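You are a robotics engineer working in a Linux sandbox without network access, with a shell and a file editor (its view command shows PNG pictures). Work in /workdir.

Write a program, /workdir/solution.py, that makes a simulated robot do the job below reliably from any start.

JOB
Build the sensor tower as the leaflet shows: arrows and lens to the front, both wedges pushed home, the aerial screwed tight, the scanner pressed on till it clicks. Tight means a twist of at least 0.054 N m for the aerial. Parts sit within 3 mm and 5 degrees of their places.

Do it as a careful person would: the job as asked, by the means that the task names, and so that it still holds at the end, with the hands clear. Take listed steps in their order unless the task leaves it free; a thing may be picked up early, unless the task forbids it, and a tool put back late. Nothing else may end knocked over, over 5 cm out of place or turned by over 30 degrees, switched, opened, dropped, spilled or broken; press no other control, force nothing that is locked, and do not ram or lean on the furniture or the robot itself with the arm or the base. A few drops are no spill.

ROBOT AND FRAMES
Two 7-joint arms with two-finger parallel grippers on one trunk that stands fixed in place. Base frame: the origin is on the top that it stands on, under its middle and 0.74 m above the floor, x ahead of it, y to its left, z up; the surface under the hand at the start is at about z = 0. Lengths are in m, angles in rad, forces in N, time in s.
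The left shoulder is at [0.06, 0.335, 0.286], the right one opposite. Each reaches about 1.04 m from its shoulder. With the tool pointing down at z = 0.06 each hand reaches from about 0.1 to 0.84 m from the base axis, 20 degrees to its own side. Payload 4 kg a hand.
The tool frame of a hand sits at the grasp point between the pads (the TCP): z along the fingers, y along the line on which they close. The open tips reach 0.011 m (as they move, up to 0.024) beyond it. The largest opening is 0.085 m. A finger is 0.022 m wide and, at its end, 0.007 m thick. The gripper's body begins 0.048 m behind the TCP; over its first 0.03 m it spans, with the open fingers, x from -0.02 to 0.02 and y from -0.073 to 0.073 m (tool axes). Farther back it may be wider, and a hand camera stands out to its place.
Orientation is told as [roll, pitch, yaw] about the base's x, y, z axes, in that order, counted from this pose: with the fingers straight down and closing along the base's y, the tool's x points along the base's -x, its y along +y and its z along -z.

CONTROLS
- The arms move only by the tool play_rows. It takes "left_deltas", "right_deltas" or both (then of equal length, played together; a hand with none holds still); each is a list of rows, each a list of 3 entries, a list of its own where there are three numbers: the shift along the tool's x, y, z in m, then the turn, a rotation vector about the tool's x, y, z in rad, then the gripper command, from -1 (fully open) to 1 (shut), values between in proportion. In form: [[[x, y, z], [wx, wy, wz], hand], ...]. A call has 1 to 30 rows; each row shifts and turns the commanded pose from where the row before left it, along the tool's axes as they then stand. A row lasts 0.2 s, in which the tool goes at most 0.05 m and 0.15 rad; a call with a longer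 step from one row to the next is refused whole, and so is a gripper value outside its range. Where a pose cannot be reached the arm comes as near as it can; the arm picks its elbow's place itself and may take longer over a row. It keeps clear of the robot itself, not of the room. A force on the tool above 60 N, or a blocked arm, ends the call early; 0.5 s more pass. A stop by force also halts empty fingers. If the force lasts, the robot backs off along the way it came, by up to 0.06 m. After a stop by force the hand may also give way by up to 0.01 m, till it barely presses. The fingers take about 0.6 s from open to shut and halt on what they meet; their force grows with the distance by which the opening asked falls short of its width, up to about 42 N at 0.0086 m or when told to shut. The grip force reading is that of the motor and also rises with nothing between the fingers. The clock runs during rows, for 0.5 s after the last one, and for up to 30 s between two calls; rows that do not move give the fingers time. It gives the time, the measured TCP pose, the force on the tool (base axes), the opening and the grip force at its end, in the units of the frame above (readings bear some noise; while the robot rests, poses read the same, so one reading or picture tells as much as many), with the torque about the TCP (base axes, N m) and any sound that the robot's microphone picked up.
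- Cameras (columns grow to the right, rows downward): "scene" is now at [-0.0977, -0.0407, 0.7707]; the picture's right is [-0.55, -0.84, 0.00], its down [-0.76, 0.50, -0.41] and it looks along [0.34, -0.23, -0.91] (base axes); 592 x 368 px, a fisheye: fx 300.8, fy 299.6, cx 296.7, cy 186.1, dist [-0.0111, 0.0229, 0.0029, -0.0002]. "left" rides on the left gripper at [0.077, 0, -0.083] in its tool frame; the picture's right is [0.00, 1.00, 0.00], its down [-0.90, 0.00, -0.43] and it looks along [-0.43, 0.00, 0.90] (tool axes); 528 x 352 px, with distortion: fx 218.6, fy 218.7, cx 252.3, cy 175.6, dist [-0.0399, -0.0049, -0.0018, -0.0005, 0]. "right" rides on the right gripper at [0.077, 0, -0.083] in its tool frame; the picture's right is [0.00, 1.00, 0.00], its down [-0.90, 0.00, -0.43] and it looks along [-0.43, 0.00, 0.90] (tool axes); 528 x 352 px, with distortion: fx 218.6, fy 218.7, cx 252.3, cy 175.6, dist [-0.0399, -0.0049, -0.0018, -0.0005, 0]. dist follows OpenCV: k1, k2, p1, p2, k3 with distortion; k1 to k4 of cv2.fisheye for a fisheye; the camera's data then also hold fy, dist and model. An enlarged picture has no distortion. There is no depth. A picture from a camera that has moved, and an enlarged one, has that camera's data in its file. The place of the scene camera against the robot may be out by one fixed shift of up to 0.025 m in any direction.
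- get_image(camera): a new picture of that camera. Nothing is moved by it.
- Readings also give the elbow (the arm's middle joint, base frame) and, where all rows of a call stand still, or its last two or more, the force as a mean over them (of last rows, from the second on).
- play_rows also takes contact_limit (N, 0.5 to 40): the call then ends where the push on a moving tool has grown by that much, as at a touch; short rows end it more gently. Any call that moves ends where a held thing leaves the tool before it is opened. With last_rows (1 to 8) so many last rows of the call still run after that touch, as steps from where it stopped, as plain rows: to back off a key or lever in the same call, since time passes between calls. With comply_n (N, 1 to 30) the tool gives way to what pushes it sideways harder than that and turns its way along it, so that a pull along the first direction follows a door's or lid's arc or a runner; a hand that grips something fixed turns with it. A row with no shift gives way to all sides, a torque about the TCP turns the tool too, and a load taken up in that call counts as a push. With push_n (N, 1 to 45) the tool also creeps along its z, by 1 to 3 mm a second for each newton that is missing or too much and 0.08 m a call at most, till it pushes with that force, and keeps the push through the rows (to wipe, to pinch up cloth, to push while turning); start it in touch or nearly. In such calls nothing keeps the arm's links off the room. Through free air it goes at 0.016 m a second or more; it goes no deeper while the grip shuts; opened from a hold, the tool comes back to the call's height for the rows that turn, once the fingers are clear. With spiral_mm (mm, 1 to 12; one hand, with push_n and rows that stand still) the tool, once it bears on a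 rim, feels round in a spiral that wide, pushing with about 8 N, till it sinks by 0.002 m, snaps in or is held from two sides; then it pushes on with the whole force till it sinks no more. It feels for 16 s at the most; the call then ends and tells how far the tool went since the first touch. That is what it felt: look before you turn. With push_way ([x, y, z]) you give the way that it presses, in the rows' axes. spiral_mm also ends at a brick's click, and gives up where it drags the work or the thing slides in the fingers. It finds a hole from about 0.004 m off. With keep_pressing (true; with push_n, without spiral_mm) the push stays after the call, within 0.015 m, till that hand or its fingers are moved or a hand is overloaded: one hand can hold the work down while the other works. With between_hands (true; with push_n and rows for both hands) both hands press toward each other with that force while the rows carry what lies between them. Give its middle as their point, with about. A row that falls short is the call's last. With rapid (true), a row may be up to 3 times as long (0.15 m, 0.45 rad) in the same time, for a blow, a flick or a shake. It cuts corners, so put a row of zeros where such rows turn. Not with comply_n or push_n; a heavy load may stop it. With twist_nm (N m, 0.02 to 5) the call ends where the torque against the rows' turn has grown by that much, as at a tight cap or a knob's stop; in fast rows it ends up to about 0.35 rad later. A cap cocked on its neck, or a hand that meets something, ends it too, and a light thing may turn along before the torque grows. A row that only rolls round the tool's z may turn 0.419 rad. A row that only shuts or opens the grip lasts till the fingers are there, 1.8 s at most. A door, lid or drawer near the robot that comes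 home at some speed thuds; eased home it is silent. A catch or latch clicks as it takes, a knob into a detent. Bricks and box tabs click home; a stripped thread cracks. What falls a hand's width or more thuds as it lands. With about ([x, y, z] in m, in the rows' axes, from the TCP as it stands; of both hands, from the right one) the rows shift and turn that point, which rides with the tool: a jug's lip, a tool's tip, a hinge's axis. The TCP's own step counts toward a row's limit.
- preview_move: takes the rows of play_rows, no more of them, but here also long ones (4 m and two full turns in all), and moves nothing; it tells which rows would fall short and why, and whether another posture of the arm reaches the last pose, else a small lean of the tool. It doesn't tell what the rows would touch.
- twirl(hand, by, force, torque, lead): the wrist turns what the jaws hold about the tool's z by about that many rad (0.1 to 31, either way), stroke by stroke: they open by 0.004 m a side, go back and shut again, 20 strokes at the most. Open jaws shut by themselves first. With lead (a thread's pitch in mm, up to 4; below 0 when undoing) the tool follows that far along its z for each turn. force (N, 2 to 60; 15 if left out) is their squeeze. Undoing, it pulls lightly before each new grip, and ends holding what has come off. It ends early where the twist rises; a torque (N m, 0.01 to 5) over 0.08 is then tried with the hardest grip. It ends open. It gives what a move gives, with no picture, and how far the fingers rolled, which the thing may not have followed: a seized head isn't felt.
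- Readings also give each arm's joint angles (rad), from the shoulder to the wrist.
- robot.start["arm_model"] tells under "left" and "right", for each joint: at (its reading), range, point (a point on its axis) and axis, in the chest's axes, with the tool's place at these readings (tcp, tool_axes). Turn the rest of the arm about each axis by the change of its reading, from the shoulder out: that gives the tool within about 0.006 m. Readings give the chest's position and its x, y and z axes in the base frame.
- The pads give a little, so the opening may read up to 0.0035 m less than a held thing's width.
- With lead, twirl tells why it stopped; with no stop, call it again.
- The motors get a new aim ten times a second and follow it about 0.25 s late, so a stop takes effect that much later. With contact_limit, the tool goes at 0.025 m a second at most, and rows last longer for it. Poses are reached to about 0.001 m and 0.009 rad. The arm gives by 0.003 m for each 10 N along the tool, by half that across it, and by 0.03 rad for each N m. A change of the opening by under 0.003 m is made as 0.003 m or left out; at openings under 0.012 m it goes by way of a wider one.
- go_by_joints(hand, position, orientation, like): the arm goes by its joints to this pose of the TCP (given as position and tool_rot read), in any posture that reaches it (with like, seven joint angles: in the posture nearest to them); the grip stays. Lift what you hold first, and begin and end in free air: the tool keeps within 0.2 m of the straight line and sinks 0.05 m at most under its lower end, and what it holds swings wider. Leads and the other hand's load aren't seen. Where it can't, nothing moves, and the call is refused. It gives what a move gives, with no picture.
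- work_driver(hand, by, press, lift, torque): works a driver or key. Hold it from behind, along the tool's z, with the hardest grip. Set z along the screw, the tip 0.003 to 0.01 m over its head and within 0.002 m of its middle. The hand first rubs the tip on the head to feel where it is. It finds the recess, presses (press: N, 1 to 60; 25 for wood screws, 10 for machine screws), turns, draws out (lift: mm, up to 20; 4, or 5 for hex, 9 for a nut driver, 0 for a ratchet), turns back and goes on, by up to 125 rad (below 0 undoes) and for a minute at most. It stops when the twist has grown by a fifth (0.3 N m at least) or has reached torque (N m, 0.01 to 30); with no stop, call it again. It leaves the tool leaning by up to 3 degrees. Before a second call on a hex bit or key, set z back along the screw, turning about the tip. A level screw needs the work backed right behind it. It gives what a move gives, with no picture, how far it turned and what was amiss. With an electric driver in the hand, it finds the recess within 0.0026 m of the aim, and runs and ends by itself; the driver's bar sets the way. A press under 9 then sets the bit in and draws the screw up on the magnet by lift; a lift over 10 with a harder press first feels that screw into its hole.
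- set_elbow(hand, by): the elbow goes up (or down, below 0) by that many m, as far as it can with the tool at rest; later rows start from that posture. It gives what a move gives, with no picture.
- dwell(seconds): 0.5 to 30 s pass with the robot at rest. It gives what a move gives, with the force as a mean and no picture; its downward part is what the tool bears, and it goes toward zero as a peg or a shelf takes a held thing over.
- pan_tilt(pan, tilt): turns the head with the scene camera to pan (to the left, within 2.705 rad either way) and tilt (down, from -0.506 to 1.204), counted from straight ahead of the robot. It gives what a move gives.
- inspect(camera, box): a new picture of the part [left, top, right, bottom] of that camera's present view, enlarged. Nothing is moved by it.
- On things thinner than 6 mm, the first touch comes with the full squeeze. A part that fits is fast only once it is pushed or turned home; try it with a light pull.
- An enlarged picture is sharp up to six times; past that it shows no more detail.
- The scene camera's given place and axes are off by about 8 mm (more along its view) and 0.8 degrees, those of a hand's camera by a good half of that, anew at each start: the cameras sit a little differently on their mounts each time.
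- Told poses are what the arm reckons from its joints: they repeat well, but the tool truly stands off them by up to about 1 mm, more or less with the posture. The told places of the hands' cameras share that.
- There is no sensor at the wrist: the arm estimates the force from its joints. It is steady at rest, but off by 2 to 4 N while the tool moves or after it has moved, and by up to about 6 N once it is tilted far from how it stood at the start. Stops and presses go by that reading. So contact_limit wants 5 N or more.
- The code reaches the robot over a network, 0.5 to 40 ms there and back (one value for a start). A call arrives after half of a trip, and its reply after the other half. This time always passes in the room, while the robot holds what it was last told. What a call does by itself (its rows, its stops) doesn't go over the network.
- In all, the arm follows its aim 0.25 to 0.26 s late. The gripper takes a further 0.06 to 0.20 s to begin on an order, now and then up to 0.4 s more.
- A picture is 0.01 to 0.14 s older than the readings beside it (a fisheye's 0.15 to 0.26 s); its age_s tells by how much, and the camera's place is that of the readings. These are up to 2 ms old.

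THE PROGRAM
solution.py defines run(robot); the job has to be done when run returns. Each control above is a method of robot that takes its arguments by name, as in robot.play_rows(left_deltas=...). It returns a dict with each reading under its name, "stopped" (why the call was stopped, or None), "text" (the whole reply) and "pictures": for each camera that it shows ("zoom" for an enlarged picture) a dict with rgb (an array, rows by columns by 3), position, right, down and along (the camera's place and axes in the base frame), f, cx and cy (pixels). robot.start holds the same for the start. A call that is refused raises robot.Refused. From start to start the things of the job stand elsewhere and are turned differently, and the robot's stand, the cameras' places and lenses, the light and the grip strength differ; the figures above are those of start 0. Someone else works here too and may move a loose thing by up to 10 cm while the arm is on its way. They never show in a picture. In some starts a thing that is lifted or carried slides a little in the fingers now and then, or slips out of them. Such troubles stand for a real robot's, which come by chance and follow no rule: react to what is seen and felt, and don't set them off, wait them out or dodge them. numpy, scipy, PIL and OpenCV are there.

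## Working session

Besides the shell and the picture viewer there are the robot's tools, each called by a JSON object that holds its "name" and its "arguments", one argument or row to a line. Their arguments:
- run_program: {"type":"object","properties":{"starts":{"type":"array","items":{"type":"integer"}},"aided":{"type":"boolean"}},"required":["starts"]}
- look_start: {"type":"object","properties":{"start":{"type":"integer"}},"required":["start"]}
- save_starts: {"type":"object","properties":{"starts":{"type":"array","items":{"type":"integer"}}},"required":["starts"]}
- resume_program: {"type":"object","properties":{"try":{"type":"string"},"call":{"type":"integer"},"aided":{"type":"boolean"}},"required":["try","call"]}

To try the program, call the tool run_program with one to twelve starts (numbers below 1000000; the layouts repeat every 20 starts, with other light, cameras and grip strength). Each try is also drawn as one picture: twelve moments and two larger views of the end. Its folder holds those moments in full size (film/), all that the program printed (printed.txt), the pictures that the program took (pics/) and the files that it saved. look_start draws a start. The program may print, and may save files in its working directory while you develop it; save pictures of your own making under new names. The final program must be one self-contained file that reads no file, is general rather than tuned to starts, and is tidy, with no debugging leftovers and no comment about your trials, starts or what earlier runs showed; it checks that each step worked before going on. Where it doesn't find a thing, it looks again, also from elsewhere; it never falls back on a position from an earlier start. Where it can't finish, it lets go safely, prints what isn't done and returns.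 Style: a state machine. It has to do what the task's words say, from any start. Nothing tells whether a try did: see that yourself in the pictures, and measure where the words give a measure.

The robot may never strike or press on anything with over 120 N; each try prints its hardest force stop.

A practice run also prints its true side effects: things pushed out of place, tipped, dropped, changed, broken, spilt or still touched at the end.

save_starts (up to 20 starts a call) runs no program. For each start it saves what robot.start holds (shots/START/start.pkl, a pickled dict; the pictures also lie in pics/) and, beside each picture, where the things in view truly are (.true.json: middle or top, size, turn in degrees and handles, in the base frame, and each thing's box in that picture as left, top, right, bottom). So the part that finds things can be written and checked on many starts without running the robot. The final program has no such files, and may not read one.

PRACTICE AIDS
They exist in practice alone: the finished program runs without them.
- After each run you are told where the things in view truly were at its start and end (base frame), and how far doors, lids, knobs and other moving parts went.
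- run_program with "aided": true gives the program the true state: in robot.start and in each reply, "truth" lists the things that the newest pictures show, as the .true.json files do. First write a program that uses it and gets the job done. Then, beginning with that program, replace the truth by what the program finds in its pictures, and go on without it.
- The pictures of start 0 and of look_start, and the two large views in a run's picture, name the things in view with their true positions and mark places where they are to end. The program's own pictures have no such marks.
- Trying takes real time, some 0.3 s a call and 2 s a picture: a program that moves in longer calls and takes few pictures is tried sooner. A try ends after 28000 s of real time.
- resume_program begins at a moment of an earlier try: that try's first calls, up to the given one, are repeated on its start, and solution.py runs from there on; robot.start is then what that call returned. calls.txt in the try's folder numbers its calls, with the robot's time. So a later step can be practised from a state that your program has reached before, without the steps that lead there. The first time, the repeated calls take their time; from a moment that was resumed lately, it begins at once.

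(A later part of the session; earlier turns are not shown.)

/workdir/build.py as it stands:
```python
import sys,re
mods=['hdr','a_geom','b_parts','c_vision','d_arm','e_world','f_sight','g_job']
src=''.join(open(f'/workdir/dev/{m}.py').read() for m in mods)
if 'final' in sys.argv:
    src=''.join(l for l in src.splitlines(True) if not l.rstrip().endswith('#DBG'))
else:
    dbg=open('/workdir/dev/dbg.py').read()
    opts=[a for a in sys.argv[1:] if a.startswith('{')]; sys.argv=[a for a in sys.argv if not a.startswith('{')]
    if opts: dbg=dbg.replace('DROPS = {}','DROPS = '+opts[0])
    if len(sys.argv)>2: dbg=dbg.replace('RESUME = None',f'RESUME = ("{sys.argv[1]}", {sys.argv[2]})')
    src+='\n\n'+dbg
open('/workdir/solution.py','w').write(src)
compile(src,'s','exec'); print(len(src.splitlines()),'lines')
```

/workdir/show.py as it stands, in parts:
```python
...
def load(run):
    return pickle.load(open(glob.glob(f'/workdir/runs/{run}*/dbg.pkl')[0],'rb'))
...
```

```bash
cd /workdir && ls runs/041_start210/pics | head -400 | tr '\n' ' ' | cut -c1-2500; echo; sed -n 1,3p runs/041_start210/calls.txt; awk '{print $4}' runs/041_start210/calls.txt | sort | uniq -c; cat show.py | head -40; cat runs/041_start210/pics/$(ls runs/041_start210/pics | grep json | sed -n 30p)
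```

```text
000_left.json 000_left.png 000_right.json 000_right.png 000_scene.json 000_scene.png 013_zoom.json 013_zoom.png 014_zoom.json 014_zoom.png 015_zoom.json 015_zoom.png 017_zoom.json 017_zoom.png 018_zoom.json 018_zoom.png 019_zoom.json 019_zoom.png 020_zoom.json 020_zoom.png 021_zoom.json 021_zoom.png 022_zoom.json 022_zoom.png 023_zoom.json 023_zoom.png 024_zoom.json 024_zoom.png 031_zoom.json 031_zoom.png 038_zoom.json 038_zoom.png 044_zoom.json 044_zoom.png 056_zoom.json 056_zoom.png 063_zoom.json 063_zoom.png 069_zoom.json 069_zoom.png 076_zoom.json 076_zoom.png 077_zoom.json 077_zoom.png 078_zoom.json 078_zoom.png 079_zoom.json 079_zoom.png 080_zoom.json 080_zoom.png 081_zoom.json 081_zoom.png 082_zoom.json 082_zoom.png 083_zoom.json 083_zoom.png 084_zoom.json 084_zoom.png 089_zoom.json 089_zoom.png 093_zoom.json 093_zoom.png 102_zoom.json 102_zoom.png 103_zoom.json 103_zoom.png 107_zoom.json 107_zoom.png 108_zoom.json 108_zoom.png 114_zoom.json 114_zoom.png 118_zoom.json 118_zoom.png 121_zoom.json 121_zoom.png 129_zoom.json 129_zoom.png 130_zoom.json 130_zoom.png 133_zoom.json 133_zoom.png 134_zoom.json 134_zoom.png 140_zoom.json 140_zoom.png 145_zoom.json 145_zoom.png 148_zoom.json 148_zoom.png 156_zoom.json 156_zoom.png 157_zoom.json 157_zoom.png 161_zoom.json 161_zoom.png 162_zoom.json 162_zoom.png 167_zoom.json 167_zoom.png 172_zoom.json 172_zoom.png 175_zoom.json 175_zoom.png 182_zoom.json 182_zoom.png 183_zoom.json 183_zoom.png 186_zoom.json 186_zoom.png 187_zoom.json 187_zoom.png 194_zoom.json 194_zoom.png 203_zoom.json 203_zoom.png 206_zoom.json 206_zoom.png 213_zoom.json 213_zoom.png 214_zoom.json 214_zoom.png 217_zoom.json 217_zoom.png 218_zoom.json 218_zoom.png 222_zoom.json 222_zoom.png 223_zoom.json 223_zoom.png 225_zoom.json 225_zoom.png 226_zoom.json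 226_zoom.png 230_zoom.json 230_zoom.png 235_zoom.json 235_zoom.png 238_zoom.json 238_zoom.png 247_zoom.json 247_zoom.png 248_zoom.json 248_zoom.png 251_zoom.json 251_zoom.png 252_zoom.json 252_zoom.png 257_zoom.json 257_zoom.png 262_zoom.json 262_zoom.png 265_zoom.json 265_zoom.png 275_zoom.json 275_zoom.png 276_zoom.json 276_zoom.png 279_zoom.json 279_zoom.png 280_zoom.json 280_zoom.png 286_zoom.json 286_zoom.png 292_zoom.json 292_zoom.png 295_zoom.json 295_zoom.png 302_zoom.json 302_zoom.png 303_zoom.json 303_zoom.png 306_zoom.json 306_zoom.png 307_zoom.json 307_zoom.png 310_zoom.json 310_zoom.png 311_zoom.json 311_zoom.png 317_zoom.json 317_zoom.png 324_zoom.json 324_zoom.png 328_zoom.jso

1 2.6 s go_by_joints
2 5.1 s go_by_joints
3 7.6 s go_by_joints
    191 go_by_joints
    143 inspect
      1 pan_tilt
    167 play_rows
      3 twirl
# usage: show.py RUN view[:k,k] ...   draws the last (or given) fits on these views
import sys,os,pickle
os.environ['OFFLINE']='1'
def load_code():
    for f in ['hdr','a_geom','b_parts','c_vision','d_arm','e_world','f_sight','g_job','dbg']: exec(open(f'/workdir/dev/{f}.py').read(),globals())
load_code()
import glob
def load(run):
    return pickle.load(open(glob.glob(f'/workdir/runs/{run}*/dbg.pkl')[0],'rb'))
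def view_of(D,n):
    v=[v for v in D['views'] if v['n']==n][0]; R=v['told']
    w=View(dict(rgb=v['rgb'],right=R[:3,0],down=R[:3,1],along=R[:3,2],position=R[:3,3],f=v['f'],cx=v['centre'][0],cy=v['centre'][1]),inv(R)@v['T']); w.read=v['read']; return w
def its(l): return [(eval(n),T) for n,T in l]
if __name__=='__main__':
    D=load(sys.argv[1]); ims=[]; args=sys.argv[2:]; fx=1; cols=2
    for a in args:
        if a[0]=='x': fx=float(a[1:]); continue
        if a[0]=='c': cols=int(a[1:]); continue
        n,_,ks=a.partition(':'); n=int(n); v=view_of(D,n); F=[f for f in D['fits'] if f['n']==n]
        if ks=='-': F=[]
        elif ks: F=[F[int(k)] for k in ks.split(',')]
        else:
            b={}
            for f in F:
                k=tuple(x for x,_ in f['items'])
                if k not in b or f['support']>b[k]['support']: b[k]=f
            F=list(b.values())
        im=draw(v,[])
        for f in F:
            p,_,_,rim=v.edges(placed(its(f['items']),f['T']),its(f['hiders']),5)
            for (x,y),r in zip(v.project(p),rim): cv2.circle(im,(int(((x+.5)*2-.5)*16),int(((y+.5)*2-.5)*16)),16,(0,255,0) if r else (0,0,255),-1,cv2.LINE_AA,4)
        cv2.putText(im,str(n),(10,40),0,1.2,(0,255,255),2); ims.append(im)
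    tile(ims,min(cols,len(ims)),fx*.75,'/workdir/m.png')
def strip(D,n,fits,half=70,scale=3):
    """narrow crops round the held part, raw and with the given fits"""
    v=view_of(D,n); out=[]
    for f in [None]+fits:
        im=draw(v,[],scale=scale,gain=2.0)
        if f:
            p,_,_,rim=v.edges(placed(its(f['items']),f['T']),its(f['hiders']),3)
{"position": [0.2052, -0.0414, 0.1863], "right": [-0.9662, -0.2578, -0.0006], "down": [-0.2334, 0.8733, 0.4277], "along": [-0.1098, 0.4134, -0.9039], "f": 578.2, "cx": 276.8, "cy": 199.8, "age_s": 0.043}
```

```bash
cd /workdir && cat > audit.py <<'EOF'
# usage: audit.py RUNPREFIX  -> for every try of that run: the last picture that shows the gyro in the tower, and the last one that faces the lens
import sys,glob,json,numpy as np,cv2,re
ims=[]
for d in sorted(glob.glob(f'/workdir/runs/{sys.argv[1]}_start*')):
    n=int(d.split('start')[-1]); x,y,yaw=eval(sys.argv[2])[n]; yaw=np.radians(yaw)
    R=np.array([[np.cos(yaw),-np.sin(yaw),0],[np.sin(yaw),np.cos(yaw),0],[0,0,1]])
    g=np.array([x,y,0.038]); c=np.array([x,y,0])+R@[0,-0.066,0.068]; front=R@[0,-1,0]
    G=C=None; bestc=-9
    for j in sorted(glob.glob(d+'/pics/*_zoom.json')):
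        m=json.load(open(j)); A=np.array([m['right'],m['down'],m['along']]); e=np.array(m['position'])
        im=cv2.imread(j[:-4]+'png'); k=int(j.split('/')[-1][:3])
        def crop(p,half):
            l=A@(p-e)
            if l[2]<.05 or l[2]>.45: return None
            u,v=m['cx']+m['f']*l[0]/l[2],m['cy']+m['f']*l[1]/l[2]; h=m['f']*half/l[2]
            if not(20<u<im.shape[1]-20 and 20<v<im.shape[0]-20): return None
            s=100/h; M=np.float32([[s,0,100-s*u],[0,s,100-s*v]]); o=cv2.warpAffine(im,M,(200,200)); return o
        o=crop(g,.1)
        if o is not None:
            q=o[85:115,85:115].astype(float); red=((q[...,2]>1.7*q[...,1])&(q[...,2]>50)).mean()
            if red>.25 and G is None: G=(k,o)
        o=crop(c,.07)
        sc=front@(e-c)/np.linalg.norm(e-c)
        if o is not None and k>(G[0]+95 if G else 999):
            if sc>bestc: bestc=sc; C=(k,o)
    row=[]
    for t in (G,C):
        o=np.zeros((200,200,3),np.uint8) if t is None else np.clip(t[1]*1.5,0,255).astype(np.uint8)
        cv2.putText(o,f'{n}/{t[0] if t else 0}',(3,16),0,.55,(0,255,255),1); row.append(o)
    ims.append(np.hstack(row))
while len(ims)%3: ims.append(ims[0]*0)
cv2.imwrite('/workdir/m.png',np.vstack([np.hstack(ims[i:i+3]) for i in range(0,len(ims),3)]))
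EOF
python audit.py 041 "{199:(.273,.075,-86),200:(.229,-.055,-177),201:(.25,.092,-103),202:(.31,-.065,-86),203:(.276,.034,-94),204:(.29,-.009,-89),205:(.366,.081,-80),206:(.318,-.082,177),207:(.269,-.075,-90),208:(.338,.087,-92),209:(.313,.091,-100),210:(.327,.079,87)}"
```

```text
(no output)
```

View /workdir/m.png

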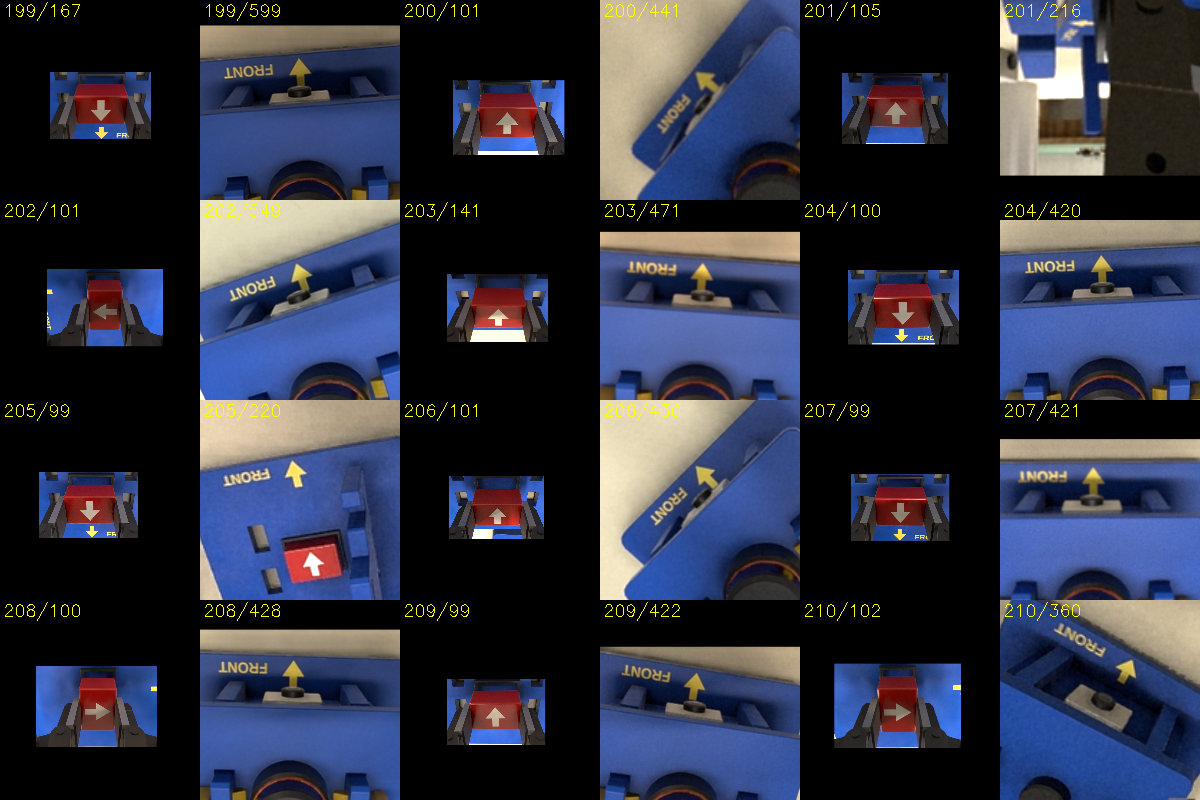

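```bash
cd /workdir && sed -i 's/if red>.25 and G is None: G=(k,o)/if red>.25 and G is None and (o.sum(2)>0).mean()>.7: G=(k,o)/; s/k>(G\[0\]+95 if G else 999)/k>(G[0]+150 if G else 999)/' audit.py && python audit.py 041 "{199:(.273,.075,-86),200:(.229,-.055,-177),201:(.25,.092,-103),202:(.31,-.065,-86),203:(.276,.034,-94),204:(.29,-.009,-89),205:(.366,.081,-80),206:(.318,-.082,177),207:(.269,-.075,-90),208:(.338,.087,-92),209:(.313,.091,-100),210:(.327,.079,87)}"
```

```text
(no output)
```

View /workdir/m.png

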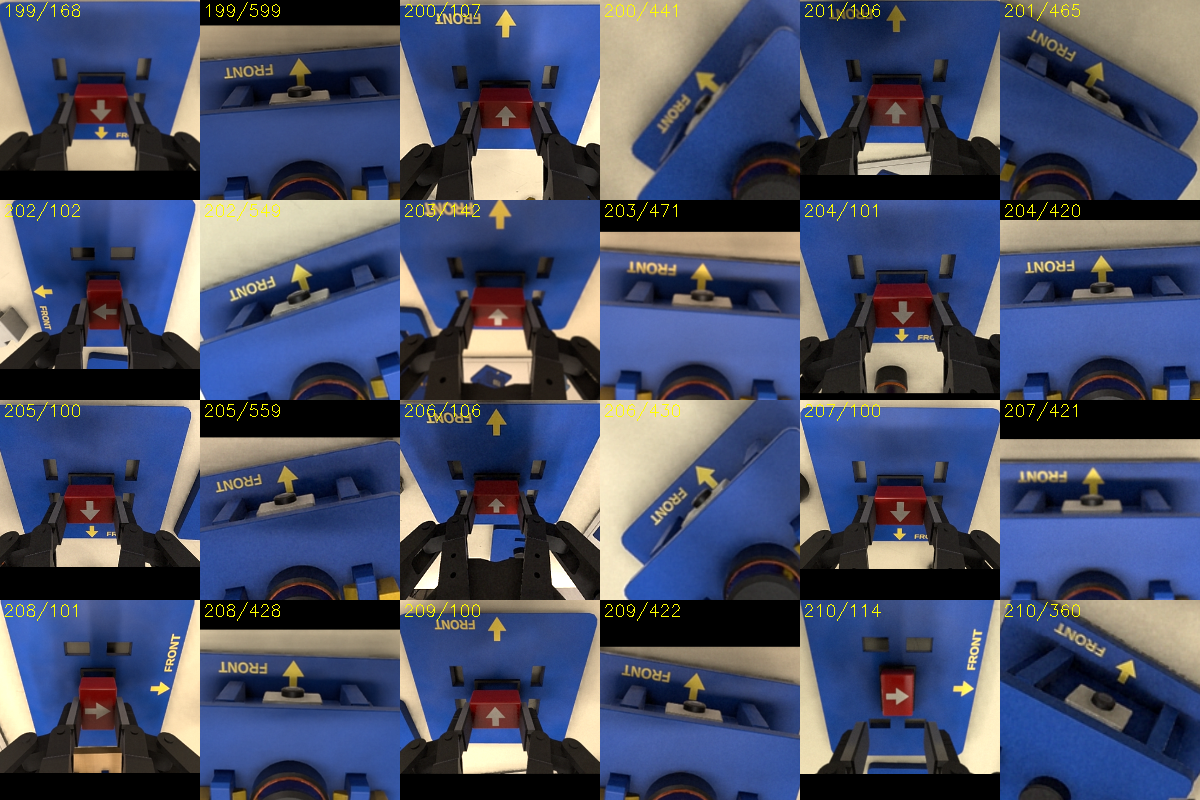

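```bash
cd /workdir && cat > sheet.py <<'EOF'
# usage: sheet.py RUN from to [cols] [w] -> m.png contact sheet of the program's pictures
import sys,glob,cv2,numpy as np
d=glob.glob(f'/workdir/runs/{sys.argv[1]}*')[0]; a,b=int(sys.argv[2]),int(sys.argv[3]); cols=int(sys.argv[4]) if len(sys.argv)>4 else 5; w=int(sys.argv[5]) if len(sys.argv)>5 else 300
ims=[]
for f in sorted(glob.glob(d+'/pics/*.png')):
    k=int(f.split('/')[-1].split('_')[0])
    if a<=k<=b:
        im=cv2.imread(f); h=int(w*.72); s=min(w/im.shape[1],h/im.shape[0]); im=cv2.resize(im,None,fx=s,fy=s,interpolation=cv2.INTER_AREA)
        o=np.zeros((h,w,3),np.uint8); o[:im.shape[0],:im.shape[1]]=np.clip(im[:h,:w]*1.4,0,255); cv2.putText(o,str(k),(3,18),0,.6,(0,255,255),2); ims.append(o)
while len(ims)%cols: ims.append(ims[0]*0)
cv2.imwrite('/workdir/m.png',np.vstack([np.hstack(ims[i:i+cols]) for i in range(0,len(ims),cols)]))
EOF
python sheet.py 041_start205 105 175 6 250
```

```text
(no output)
```

View /workdir/m.png

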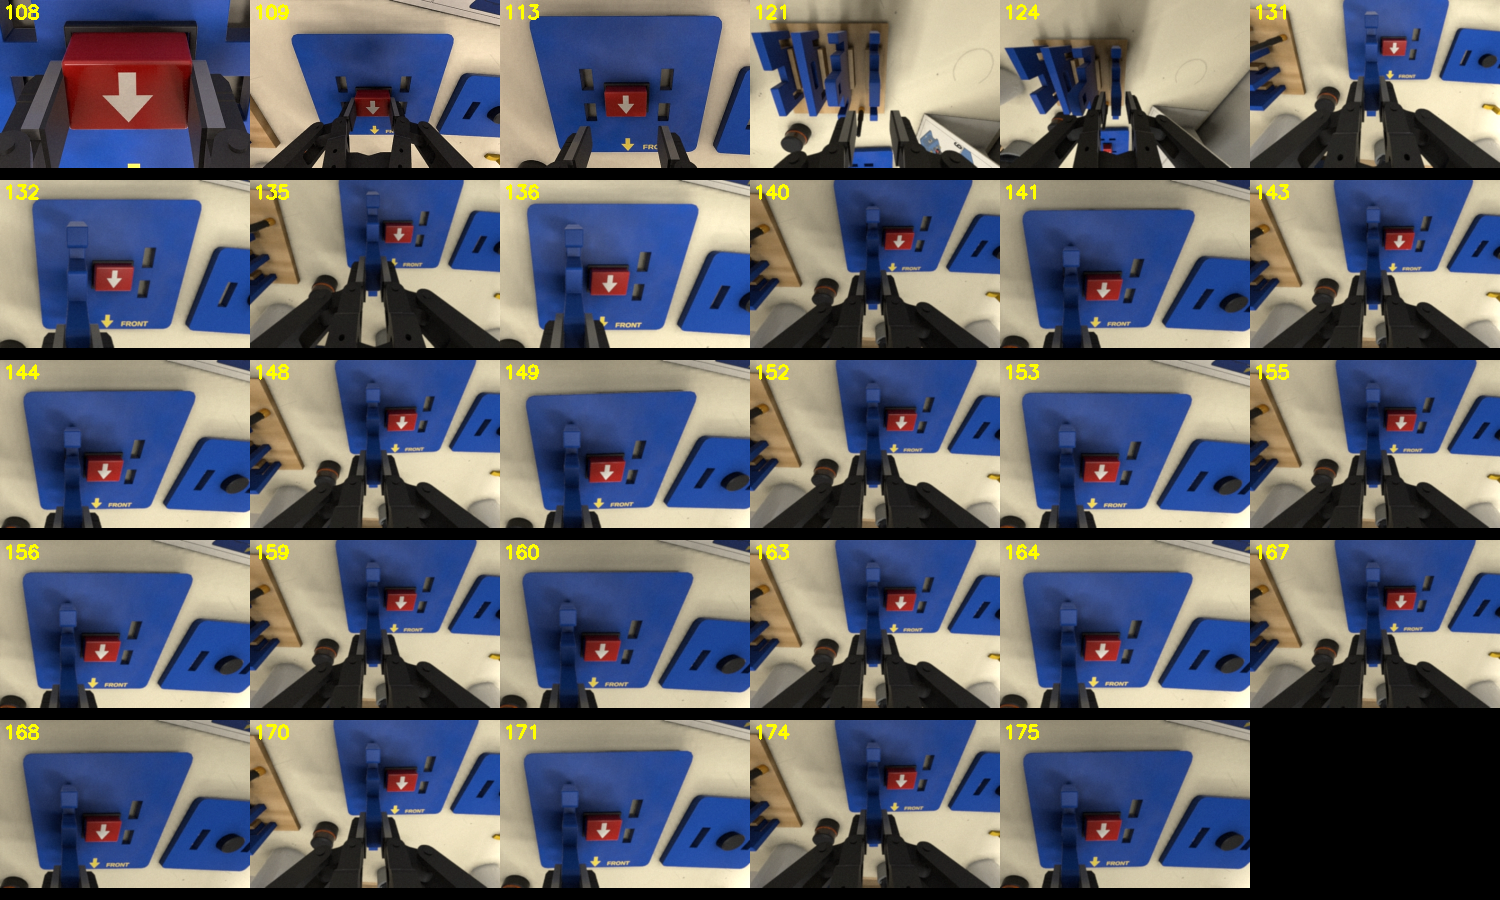

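```bash
cd /workdir && python build.py && cat dev/f_sight.py
```

```text
2413 lines


# ---------------------------------------------------------------- finding things
# A score is the likeness of the colours plus the support of the edges, 2 at best.

LIKELY, SURE, PROVEN = 0.9, 1.25, 1.55
CLOSE = 0.02  # the reach of a close look at a part that has been found


def corners_of(items, margin=0.0):
    return np.vstack([apply(T, shape.corners + margin * np.sign(shape.corners - shape.middle)) for shape, T in items])


def square(x, y, half, low=0.0, high=0.03):
    return np.array([(x + a, y + b, z) for a in (-half, half) for b in (-half, half) for z in (low, high)])


def fit_standing(view, items, T, reach, hiders):
    """Fits the items of a frame that stands on the table near T."""
    shape, first = items[0]
    centre = shift(*apply(T @ first, shape.middle)[:2])
    slack = [reach, reach, 0.5 * MM, 0.003, 0.003, min(0.3, 2 * reach / shape.radius)]
    found = fit([view], placed(items, inv(centre) @ T), centre, slack, reach, hiders)
    return found._replace(T=found.T @ inv(centre) @ T)


def refit(view, items, T, reach, hiders):
    """The score and the pose of a frame with these items that stands near T."""
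    found = fit_standing(view, items, T, reach, hiders)
    return found.support + view.likeness(placed(items, found.T), hiders), found.T


def best(scored):
    return max(scored, key=lambda pair: pair[0], default=(0.0, None))


def marked(view, shape, T, hiders):
    """How well the mark that tells a shape's way round shows at T, from -0.5 to 0.5; 0 if it can't be seen."""
    hiders = [*hiders, (shape, T)]
    if shape not in MARKS or len(view.edges([(MARKS[shape], T)], hiders)[0]) < 8:
        return 0.0
    return fit([view], [(MARKS[shape], HERE)], T, [0.3 * MM] * 3 + [1e-5] * 3, MM, hiders).support - 0.5


def right_way_round(view, items, T, hiders):
    """Fits the items near T, also turned about, and keeps the way round that suits best."""
    shape, first = items[0]
    centre = apply(T @ first, shape.middle)
    yaws = (0, 90, 180, 270) if shape in (CAMERA, BASE) else (0, 180)
    found = [refit(view, items, about(centre, yaw * DEG * UP) @ T, 0.007, hiders) for yaw in yaws]
    marks = [marked(view, shape, P @ first, hiders) for _, P in found]
    note("   round", [round(s, 2) for s, _ in found], np.round(marks, 2))  #DBG
    marks[0] += 0.15
    return best((score + mark, (score, P)) for (score, P), mark in zip(found, marks))[1]


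class Sight:
    """Keeps the world's poses up to date from the cameras."""

    def __init__(self, link, world):
        self.link, self.world = link, world
        self.head, self.mount = None, HERE

    def scene(self, points):
        view = self.link.enlarge("scene", self.head @ self.mount, self.mount, points)
        view.robot = [item for arm in self.world.arms for item in hand_at(arm.T, arm.gap)] + [(STANDS, HERE)]
        return view

    def overview(self):
        """The whole table from the head, then closer pictures that cover it."""
        squares = [(0.28, 0, 0.48)] + [(x, y, 0.2) for x in (0.07, 0.38) for y in (-0.33, 0, 0.33)]
        return [self.scene(square(*each)) for each in squares]

    # ---- from the head

    def face_table(self):
        self.link.call("pan_tilt", pan=0.0, tilt=1.204)
        self.head = self.link.enlarge("scene", HERE, HERE, None).told

    def room(self):
        """Finds the table and the leaflet on it."""
        views, hiders = [self.scene(square(0.3, 0, 0.5))], [(COLUMN, HERE)]
        table = strongest(fit(views, [(TABLE, HERE)], shift(x, y), [0.05] * 2 + [0.01] * 4, 0.05, hiders)
                          for x in (0.15, 0.21, 0.27, 0.33) for y in (-0.12, -0.04, 0.04, 0.12))
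        leaflet = strongest(fit(views, [(LEAFLET, HERE)], flat(table.T[0, 3] + x, y, 0, -90 * DEG),
                                [0.03, 0.03, 0.005, 0.005, 0.005, 0.04], 0.04, hiders)
                            for x in (0.24, 0.28) for y in np.arange(-0.24, 0.25, 0.04))
        note("room", P6(table.T), round(table.support, 2), P6(leaflet.T), round(leaflet.support, 2))  #DBG
        self.world.table, self.world.leaflet = shift(*table.T[:2, 3]), levelled(leaflet.T)

    def seek(self, views, items, others, yaws=range(0, 360, 10)):
        """The pose on the table at which the items suit any of these pictures best, or None."""
        shape, found = items[0][0], []
        for view in views:
            for _, guess in view.guesses(items, yaws, self.world.on_table, view.covered(others)):
                score, T = refit(view, items, guess, max(0.005, shape.radius / 8), others)
                if view.shows(corners_of(placed(items[:1], T))).mean() > 0.7:
                    found.append((score, T))
        score, T = best(found)
        note("   seek", name_of(shape), sorted([round(s, 2) for s, _ in found])[::-1][:5], T is not None and P6(T))  #DBG
        return T if score > LIKELY else None

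    def still_there(self, views, items, T, others):
        if T is None:
            return False
        views = [view for view in views if view.shows(corners_of(placed(items, T))).all()]
        score, seen = best(refit(view, items, T, 0.005, others) for view in views[:2])
        note("   still", name_of(items[0][0]), round(score, 2), seen is not None and O6(T, seen))  #DBG
        return score > SURE and apart(T, seen)[0] < 0.005

    def locate(self, views, items, last, others):
        """The pose of the base or the holder with its parts. Where a fallen part hides it, it keeps its last pose."""
        if self.still_there(views, items, last, others):
            return last
        if last is not None:
            T = self.seek(views[:1], items, others, yaw_of(last) / DEG + np.arange(-40, 41, 10))
            return levelled(T) if T is not None and apart(last, T)[0] < 0.15 else last
        T = self.seek(views[:1], items, others)
        if T is None:
            raise Trouble("the base or the holder isn't in sight")
        return levelled(right_way_round(self.scene(corners_of(placed(items, T), 0.02)), items, T, others)[1])

    def survey(self):
        """Checks that the base and the holder are where they were, and looks for them if not."""
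        world, views = self.world, self.overview()
        others = [(COLUMN, HERE), (LEAFLET, world.leaflet)]
        world.base = self.locate(views[:1], world.tower(), world.base, others)
        world.set_holder(self.locate(views, world.stock(), world.holder, others + placed(world.tower(), world.base)))
        return views

    def loose_parts(self, views):
        world = self.world
        parts = [part for part in world.parts if part.berth is None and part.spot is None and not part.leads]
        for part in parts:
            if not self.still_there(views[::-1], [(part.shape, HERE)], part.T, world.things(part)):
                part.T = None
        for part in sorted(parts, key=lambda part: -part.shape.radius):
            if part.T is None:
                part.T = self.seek(views[int(part.shape.radius < 0.05):], [(part.shape, HERE)], world.things(part),
                                   [0] if part.kind.round else range(0, 360, 12))

    # ---- how the cameras sit

    def roughly(self, view, play):
        """Fits the base to a picture whose camera may be some centimetres off its told place."""
        world, hiders = self.world, [(COLUMN, HERE)]
        return strongest(fit([view], world.tower(), shift(x, y) @ world.base, [0.02, 0.02, *play, 0.05], 0.015, hiders)
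                         for x, y in itertools.product(np.linspace(-0.06, 0.06, 7), repeat=2))

    def calibrate_hand(self, arm, seen):
        """Finds how the camera sits on the hand, and the base's true place, from fits of the base."""
        def misfit(x):
            mount, base = pose(x[:3], x[3:6]), flat(x[6], x[7], 0, x[8])
            rows = [x[:6] / np.repeat([0.003, 0.006], 3)]
            for view, found in seen:
                spread = np.linalg.inv(found.weight + np.eye(6)) + np.diag(np.repeat([0.5 * MM, 0.002], 3) ** 2)
                error = offset(base, view.told @ mount @ inv(view.T) @ found.T)
                rows.append(np.linalg.solve(np.linalg.cholesky(spread), error))
            return np.concatenate(rows)

        base = self.world.base
        x = least_squares(misfit, np.r_[np.zeros(6), base[:2, 3], yaw_of(base)], x_scale=0.001).x
        arm.mount, self.world.base = pose(x[:3], x[3:6]), flat(x[6], x[7], 0, x[8])
        note("mount", arm.name, P6(arm.mount), P6(self.world.base), np.round(misfit(x), 1))  #DBG

    def calibrate_head(self):
        """Corrects the scene camera's place by the base, whose true place the hands have told."""
        world = self.world
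        view = self.scene(corners_of([(BASE, world.base)], 0.05))
        found = self.roughly(view, (0.03, 0.01, 0.01))
        if found.support < 0.6:
            raise Trouble("the base isn't seen from the head")
        self.mount = inv(self.head) @ world.base @ inv(found.T) @ view.T
        note("head", P6(self.mount), round(found.support, 2))  #DBG

    # ---- from a hand

    def loose(self, arm, part, first):
        """Measures a loose part; true if it is about where it was thought to be."""
        world, items, upright = self.world, [(part.shape, HERE)], lean_of(part.T) < 0.1
        view = arm.look(corners_of([(part.shape, part.T)], 0.02))
        if part.berth is not None and first:
            score, T = refit(view, world.stock(), world.holder, 0.008, [])
            note("   holder", round(score, 2), O6(world.holder, T))  #DBG
            if score < LIKELY:
                return False
            world.set_holder(T)
        hiders = world.things(part)
        if first and upright and len(part.kind.turns) == 1:
            score, T = right_way_round(view, items, part.T, hiders)
            score *= marked(view, part.shape, T, hiders) > -0.2
        else:
            score, T = refit(view, items, part.T, 0.007 if first and part.berth is None else 0.003, hiders)
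        if part.kind.round and upright:
            T = frame(T[:3, 3], part.T[:3, :3])
        note("   loose", round(score, 2), O6(part.T, T), P6(T))  #DBG
        if score > LIKELY:
            part.T = T
        return score > LIKELY

    def held(self, arm, part, hold, grip):
        """The pose of the held part in the hand, or None. It counts as slid from `hold` only if that is clear."""
        view = arm.look(corners_of([(part.shape, arm.T @ hold)], 0.006))
        hiders, down = self.world.things(part), -view.tool[2, :3]
        pivot = view.tool @ pose(apply(inv(grip.T), grip.touch), (0, math.atan2(down[0], down[2]), 0))
        items = [(part.shape, inv(pivot) @ view.tool @ hold)]
        trace_held(view, arm, part, hold, apply(inv(grip.T), grip.touch), hiders)  #DBG

        def attempt(fall, pitch, play):
            slack = np.array([play[0], 1.5, play[1], 0.7, play[2], 3 if part.shape is ROOF else 0.4])
            start = pivot @ pose((0, 0, fall * MM), (0, pitch * DEG, 0))
            near = fit([view], items, start, slack * np.repeat([MM, DEG], 3), 0.003, hiders)
            return fit([view], items, near.T, np.array([30, 10, 30, 0.1, 30, 1]) * 1e-7, MM, hiders)

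        def likeliest(fits):
            """A wedge's edges are easily mistaken for each other, so its colour has to speak for a change, too."""
            fits = [kept, *fits]
            colours = [view.likeness(placed(items, each.T), hiders) for each in fits]
            least = colours[0] + (0.03 if part.shape is WEDGE else -0.2)
            return strongest(each for each, colour in zip(fits, colours) if each is kept or colour > least)

        kept = attempt(0, 0, (0.15, 0.15, 0.15))
        falls = [attempt(fall, 0, (0.3, 2, 0.15)) for fall in range(-3, 19, 3)]
        slid = likeliest(falls)
        found = slid if abs(offset(pivot, slid.T)[2]) > 1.5 * MM and slid.support > kept.support + 0.04 else kept
        enough = slid.support + (0.25 if part.shape is WEDGE else 0.13)
        note("      guess", round(kept.support, 2), round(slid.support, 2), O6(pivot, slid.T))  #DBG
        if enough < 0.97:
            turned = likeliest(attempt(fall, pitch, (0.3 + abs(pitch) / 20, 3, 5))
                               for fall in (0, 5, 10) for pitch in range(-28, 29, 7))
            note("      turned", round(turned.support, 2), O6(pivot, turned.T))  #DBG
            found = turned if turned.support > enough else found
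        note("   held", round(found.support, 2), O6(pivot, found.T))  #DBG
        return inv(view.tool) @ found.T @ items[0][1] if strongest([found, *falls]).support > 0.45 else None

    def follow_base(self, view, hiders, skip=None):
        """Renews the base's pose by this picture; true if the tower is about where it was."""
        world = self.world
        for reach in (0.005, 0.015):
            found = fit_standing(view, world.tower(skip=skip), levelled(world.base), reach, hiders)
            note("   tower", round(found.support, 2), O6(world.base, found.T))  #DBG
            if found.support > 0.68:
                world.base = found.T
                return True
        return False

    def view_tower(self, arm):
        world = self.world
        view = arm.look(corners_of(placed(world.tower(), world.base), 0.005))
        self.follow_base(view, world.around())
        return view

    def mates(self, arm, part, hold):
        """Measures the tower; gives the base's pose going by the things that take the part, or None."""
        world = self.world
        view = arm.look(corners_of(placed(world.tower(None if part.shape is ROOF else part.mates), world.base), 0.008))
        hiders = [(part.shape, view.tool @ hold), *world.around(part)]
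        if not self.follow_base(view, hiders, part):
            return None
        T = world.base
        if part.mates == ["base"]:
            return T
        mates, centre = world.tower(part.mates), shift(*part.seat[:3, 3])
        hiders += placed([item for item in world.tower(skip=part) if not any(item[1] is P for _, P in mates)], T)
        slack = [MM, MM, 0.3 * MM, 0.2 * DEG, 0.2 * DEG, DEG]
        found = fit([view], placed(mates, inv(centre)), T @ centre, slack, 0.002, hiders)
        note("   mates", round(found.support, 2), O6(T @ centre, found.T))  #DBG
        return found.T @ inv(centre)

    def weigh(self, views, part, T, play, tilt=1.0):
        """Fits the part, within `play` of T, to all these pictures at once; gives the score and the pose."""
        shape, hiders = part.shape, self.world.things(part)
        centre, swing = shift(*apply(T, shape.middle)), play / shape.radius
        items = [(shape, inv(centre) @ T)]
        centre = fit(views, items, centre, [play] * 3 + [tilt * swing] * 2 + [swing], 1.5 * play, hiders).T
        scores = []
        for view in views:
            own = fit([view], items, centre, [0.4 * MM] * 3 + [0.4 * MM / shape.radius] * 3, MM, hiders)
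            likeness = view.likeness(placed(items, own.T), hiders, band=False)
            mark = marked(view, shape, own.T @ items[0][1], hiders)
            scores.append(1.5 * own.support + 0.5 * likeness + 0.5 * mark)
        T = centre @ items[0][1]
        sunk = clearance(bare(apply(T, shape.wire)), [(ROOM, self.world.table), *hiders]) < -0.005
        return np.mean(sorted(scores)[-2:]) - sunk, T

    def sits(self, views, part):
        """Whether these pictures show a built-in part in its place."""
        score, T = self.weigh(views, part, self.world.base @ part.spot, 0.002)
        note("   sits", part.name, round(score, 2), O6(self.world.base @ part.spot, T))  #DBG
        return score > LIKELY and self.world.in_place(part, T, 0.004)

    def climb(self, views, part, score, T):
        """Betters a pose and its score by fitting the part anew from chance poses close by."""
        shape, chance = part.shape, np.random.default_rng(0)
        for x in chance.normal(0, 1, (8, 6)):
            start = shift(*x[:3] * shape.radius / 20) @ about(apply(T, shape.middle), 0.15 * x[3:]) @ T
            score, T = best([(score, T), self.weigh(views, part, start, shape.radius / 8)])
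        return score, T

    def hunt(self, views, part, centre, reach):
        """The score and the pose of a part that lies anyhow near the centre, or on its way into the tower."""
        world, shape = self.world, part.shape
        heap = Heap(views, shape, world.things(part))
        guesses = [(T, shape.radius / 8, colour / 2) for colour, T in heap.guesses(centre, reach)]
        seat = world.base @ part.seat
        if np.linalg.norm((apply(seat, shape.middle) - centre)[:2]) < reach + 0.02:
            guesses += [(seat @ shift(*-back * part.kind.way), 0.002, 0.0)
                        for back in np.arange(0, part.kind.entries[0] + 0.005, 0.004)]
        found = [(self.weigh(views, part, T, play), bonus) for T, play, bonus in guesses]
        found = [(score + bonus, T) for (score, T), bonus in found]
        note("   hunt", np.round(sorted([s for s, _ in found])[::-1][:8], 2), len(found))  #DBG
        score, T = best(found)
        if T is None or reach > CLOSE:
            return score, T
        leaders = distinct(found, 3, 0.0, shape.radius / 2, 45 * DEG) or [(score, T)]
        T = best(self.climb(views, part, *self.weigh(views, part, P, 0.002)) for _, P in leaders)[1]
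        twins = [T @ about(shape.middle, math.pi * axis) for axis in (np.zeros(3), *np.eye(3))]
        note("   twins", [round(self.weigh(views, part, P, 0.002)[0], 2) for P in twins])  #DBG
        score, T = best(self.weigh(views, part, P, 0.002) for P in twins)
        axes = np.vstack([T[:3, :3].T, -T[:3, :3].T])
        level = about(apply(T, shape.middle), np.cross(axes[axes[:, 2].argmax()], UP)) @ T
        finer = [self.weigh(views, part, T, 0.002), self.weigh(views, part, level, 0.002, 0.01)]
        note("   finer", [(round(s, 2), P6(P)) for s, P in finer])  #DBG
        score, T = finer[int(finer[1][0] > finer[0][0] - 0.05)]
        if part.kind.round:
            z = T[:3, 2]
            y = unit(np.cross(UP, z) if abs(z[2]) < 0.99 else np.cross(z, (1, 0, 0)))
            T = frame(T[:3, 3], np.c_[np.cross(y, z), y, z])
        return score, T
```

{"name": "run_program", "arguments": {
  "starts": [205],
  "aided": true
}}

```text
start 205: the program ran to its end; ended at 812 s after 403 calls; force stops 0; side effects: none; picture: runs/042_start205/film.png
truly, at the start (base frame, m): tower base middle [0.368, 0.085, 0.011], turned -80.0 degrees; gyro module middle [0.178, -0.062, 0.011], turned 19.0 degrees; tabbed side wall middle [0.308, 0.393, 0.07], turned -83.0 degrees; tabbed side wall middle [0.357, 0.399, 0.07], turned -83.0 degrees; notched front panel middle [0.208, 0.38, 0.047], turned -83.0 degrees; windowed rear panel middle [0.258, 0.387, 0.047], turned -83.0 degrees; camera middle [0.169, 0.043, 0.015], turned -140.0 degrees; roof plate middle [0.371, -0.127, 0.012], turned -84.0 degrees; wedge middle [0.238, -0.235, 0.013], turned -88.0 degrees; wedge middle [0.485, -0.197, 0.013], turned -65.0 degrees; laser scanner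 middle [0.2, 0.211, 0.024], turned -80.0 degrees; aerial middle [0.344, 0.305, 0.055], turned -83.0 degrees; leaflet middle [0.584, 0.095, 0.133], turned -90.0 degrees; panel holder middle [0.285, 0.375, 0.017], turned -83.0 degrees
truly, at the end (base frame, m): tower base middle [0.369, 0.082, 0.011], turned -79.0 degrees; tabbed side wall middle [0.377, 0.038, 0.063], turned -169.0 degrees; tabbed side wall middle [0.36, 0.126, 0.063], turned -169.0 degrees; notched front panel middle [0.324, 0.073, 0.052], turned -79.0 degrees; windowed rear panel middle [0.413, 0.091, 0.052], turned -79.0 degrees; camera middle [0.318, 0.072, 0.071], turned -79.0 degrees; roof plate middle [0.369, 0.082, 0.099], turned -79.0 degrees; wedge middle [0.378, 0.035, 0.112], turned -78.0 degrees; wedge middle [0.359, 0.129, 0.112], turned 101.0 degrees; laser scanner middle [0.369, 0.082, 0.123], turned -112.0 degrees; aerial middle [0.425, 0.036, 0.145], turned -137.0 degrees
The tower is built.
calls 403 cpu 79
```

```bash
cd /workdir && sed -n '120,200p' runs/041_start205/calls.txt | awk '{printf "%s:%s ", $1, substr($4,1,4)}'; cat > solution.py <<'EOF'
def run(robot):
    r = robot.get_image(camera="left")
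    for k in ("left_position", "left_tool_rot", "left_ft_force", "left_moment", "left_finger_gap", "right_position", "right_finger_gap"):
        print(k, r.get(k, robot.start.get(k)))
    for t in r["truth"]:
        if any(w in str(t) for w in ("wall", "base", "gyro")):
            print(str(t)[:260])
EOF
```

```text
120:insp 121:play 122:insp 123:insp 124:play 125:play 126:insp 127:insp 128:play 129:insp 130:insp 131:play 132:play 133:insp 134:insp 135:play 136:insp 137:insp 138:play 139:play 140:insp 141:insp 142:play 143:insp 144:insp 145:play 146:play 147:insp 148:insp 149:play 150:insp 151:insp 152:play 153:play 154:insp 155:insp 156:play 157:insp 158:insp 159:play 160:insp 161:insp 162:play 163:play 164:play 165:go_b 166:go_b 167:insp 168:insp 169:insp 170:insp 171:insp 172:insp 173:insp 174:go_b 175:go_b 176:go_b 177:go_b 178:insp 179:insp 180:go_b 181:go_b 182:go_b 183:go_b 184:insp 185:go_b 186:go_b 187:go_b 188:go_b 189:insp 190:go_b 191:go_b 192:go_b 193:go_b 194:go_b 195:go_b 196:go_b 197:go_b 198:insp 199:insp 200:go_b 
```

{"name": "resume_program", "arguments": {
  "try": "041_start205",
  "call": 136,
  "aided": true
}}

```text
start 205: the program ran to its end; ended at 241 s after 1 calls; force stops 0; side effects: tw wall b is still touched; picture: runs/043_start205/film.png
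truly, at the start (base frame, m): tower base middle [0.368, 0.085, 0.011], turned -80.0 degrees; gyro module middle [0.178, -0.062, 0.011], turned 19.0 degrees; tabbed side wall middle [0.308, 0.393, 0.07], turned -83.0 degrees; tabbed side wall middle [0.357, 0.399, 0.07], turned -83.0 degrees; notched front panel middle [0.208, 0.38, 0.047], turned -83.0 degrees; windowed rear panel middle [0.258, 0.387, 0.047], turned -83.0 degrees; camera middle [0.169, 0.043, 0.015], turned -140.0 degrees; roof plate middle [0.371, -0.127, 0.012], turned -84.0 degrees; wedge middle [0.238, -0.235, 0.013], turned -88.0 degrees; wedge middle [0.485, -0.197, 0.013], turned -65.0 degrees; laser scanner middle [0.2, 0.211, 0.024], turned -80.0 degrees; aerial middle [0.344, 0.305, 0.055], turned -83.0 degrees; leaflet middle [0.584, 0.095, 0.133], turned -90.0 degrees; panel holder middle [0.285, 0.375, 0.017], turned -83.0 degrees
truly, at the end (base frame, m): tower base middle [0.368, 0.083, 0.011], turned -80.0 degrees; gyro module middle [0.369, 0.084, 0.028], turned -80.0 degrees; tabbed side wall middle [0.308, 0.393, 0.07], turned -83.0 degrees; tabbed side wall middle [0.359, 0.127, 0.077], turned -170.0 degrees; notched front panel middle [0.208, 0.38, 0.047], turned -83.0 degrees; windowed rear panel middle [0.258, 0.387, 0.047], turned -83.0 degrees; camera middle [0.169, 0.043, 0.015], turned -140.0 degrees; roof plate middle [0.371, -0.127, 0.012], turned -84.0 degrees; wedge middle [0.238, -0.235, 0.013], turned -88.0 degrees; wedge middle [0.485, -0.197, 0.013], turned -65.0 degrees; laser scanner middle [0.2, 0.211, 0.024], turned -80.0 degrees; aerial middle [0.344, 0.305, 0.055], turned -83.0 degrees; leaflet middle [0.584, 0.095, 0.133], turned -90.0 degrees; panel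 holder middle [0.285, 0.375, 0.017], turned -83.0 degrees
left_position [0.3647, 0.1279, 0.1349]
left_tool_rot [0.005, -0.159, -2.96]
left_ft_force [0.2, 3.5, 8.8]
left_moment [-0.05, 0.36, 0.03]
left_finger_gap 0.0128
right_position [0.4676, -0.329, 0.693]
right_finger_gap 0.0519
{'name': 'tower base', 'centre': [0.368, 0.083, 0.011], 'size': [0.19, 0.17, 0.022], 'yaw': -80.0, 'tilt': 0, 'foot_top_z': [0.0, 0.022]}
{'name': 'gyro module', 'centre': [0.369, 0.084, 0.028], 'size': [0.044, 0.03, 0.022], 'yaw': -80.0, 'tilt': 0, 'foot_top_z': [0.017, 0.039]}
{'name': 'tabbed side wall', 'centre': [0.308, 0.393, 0.07], 'size': [0.128, 0.013, 0.117], 'yaw': -83.0, 'tilt': 0, 'foot_top_z': [0.012, 0.129]}
{'name': 'tabbed side wall', 'centre': [0.359, 0.127, 0.077], 'size': [0.128, 0.013, 0.117], 'yaw': -170.0, 'tilt': 7, 'foot_top_z': [0.011, 0.142]}
```

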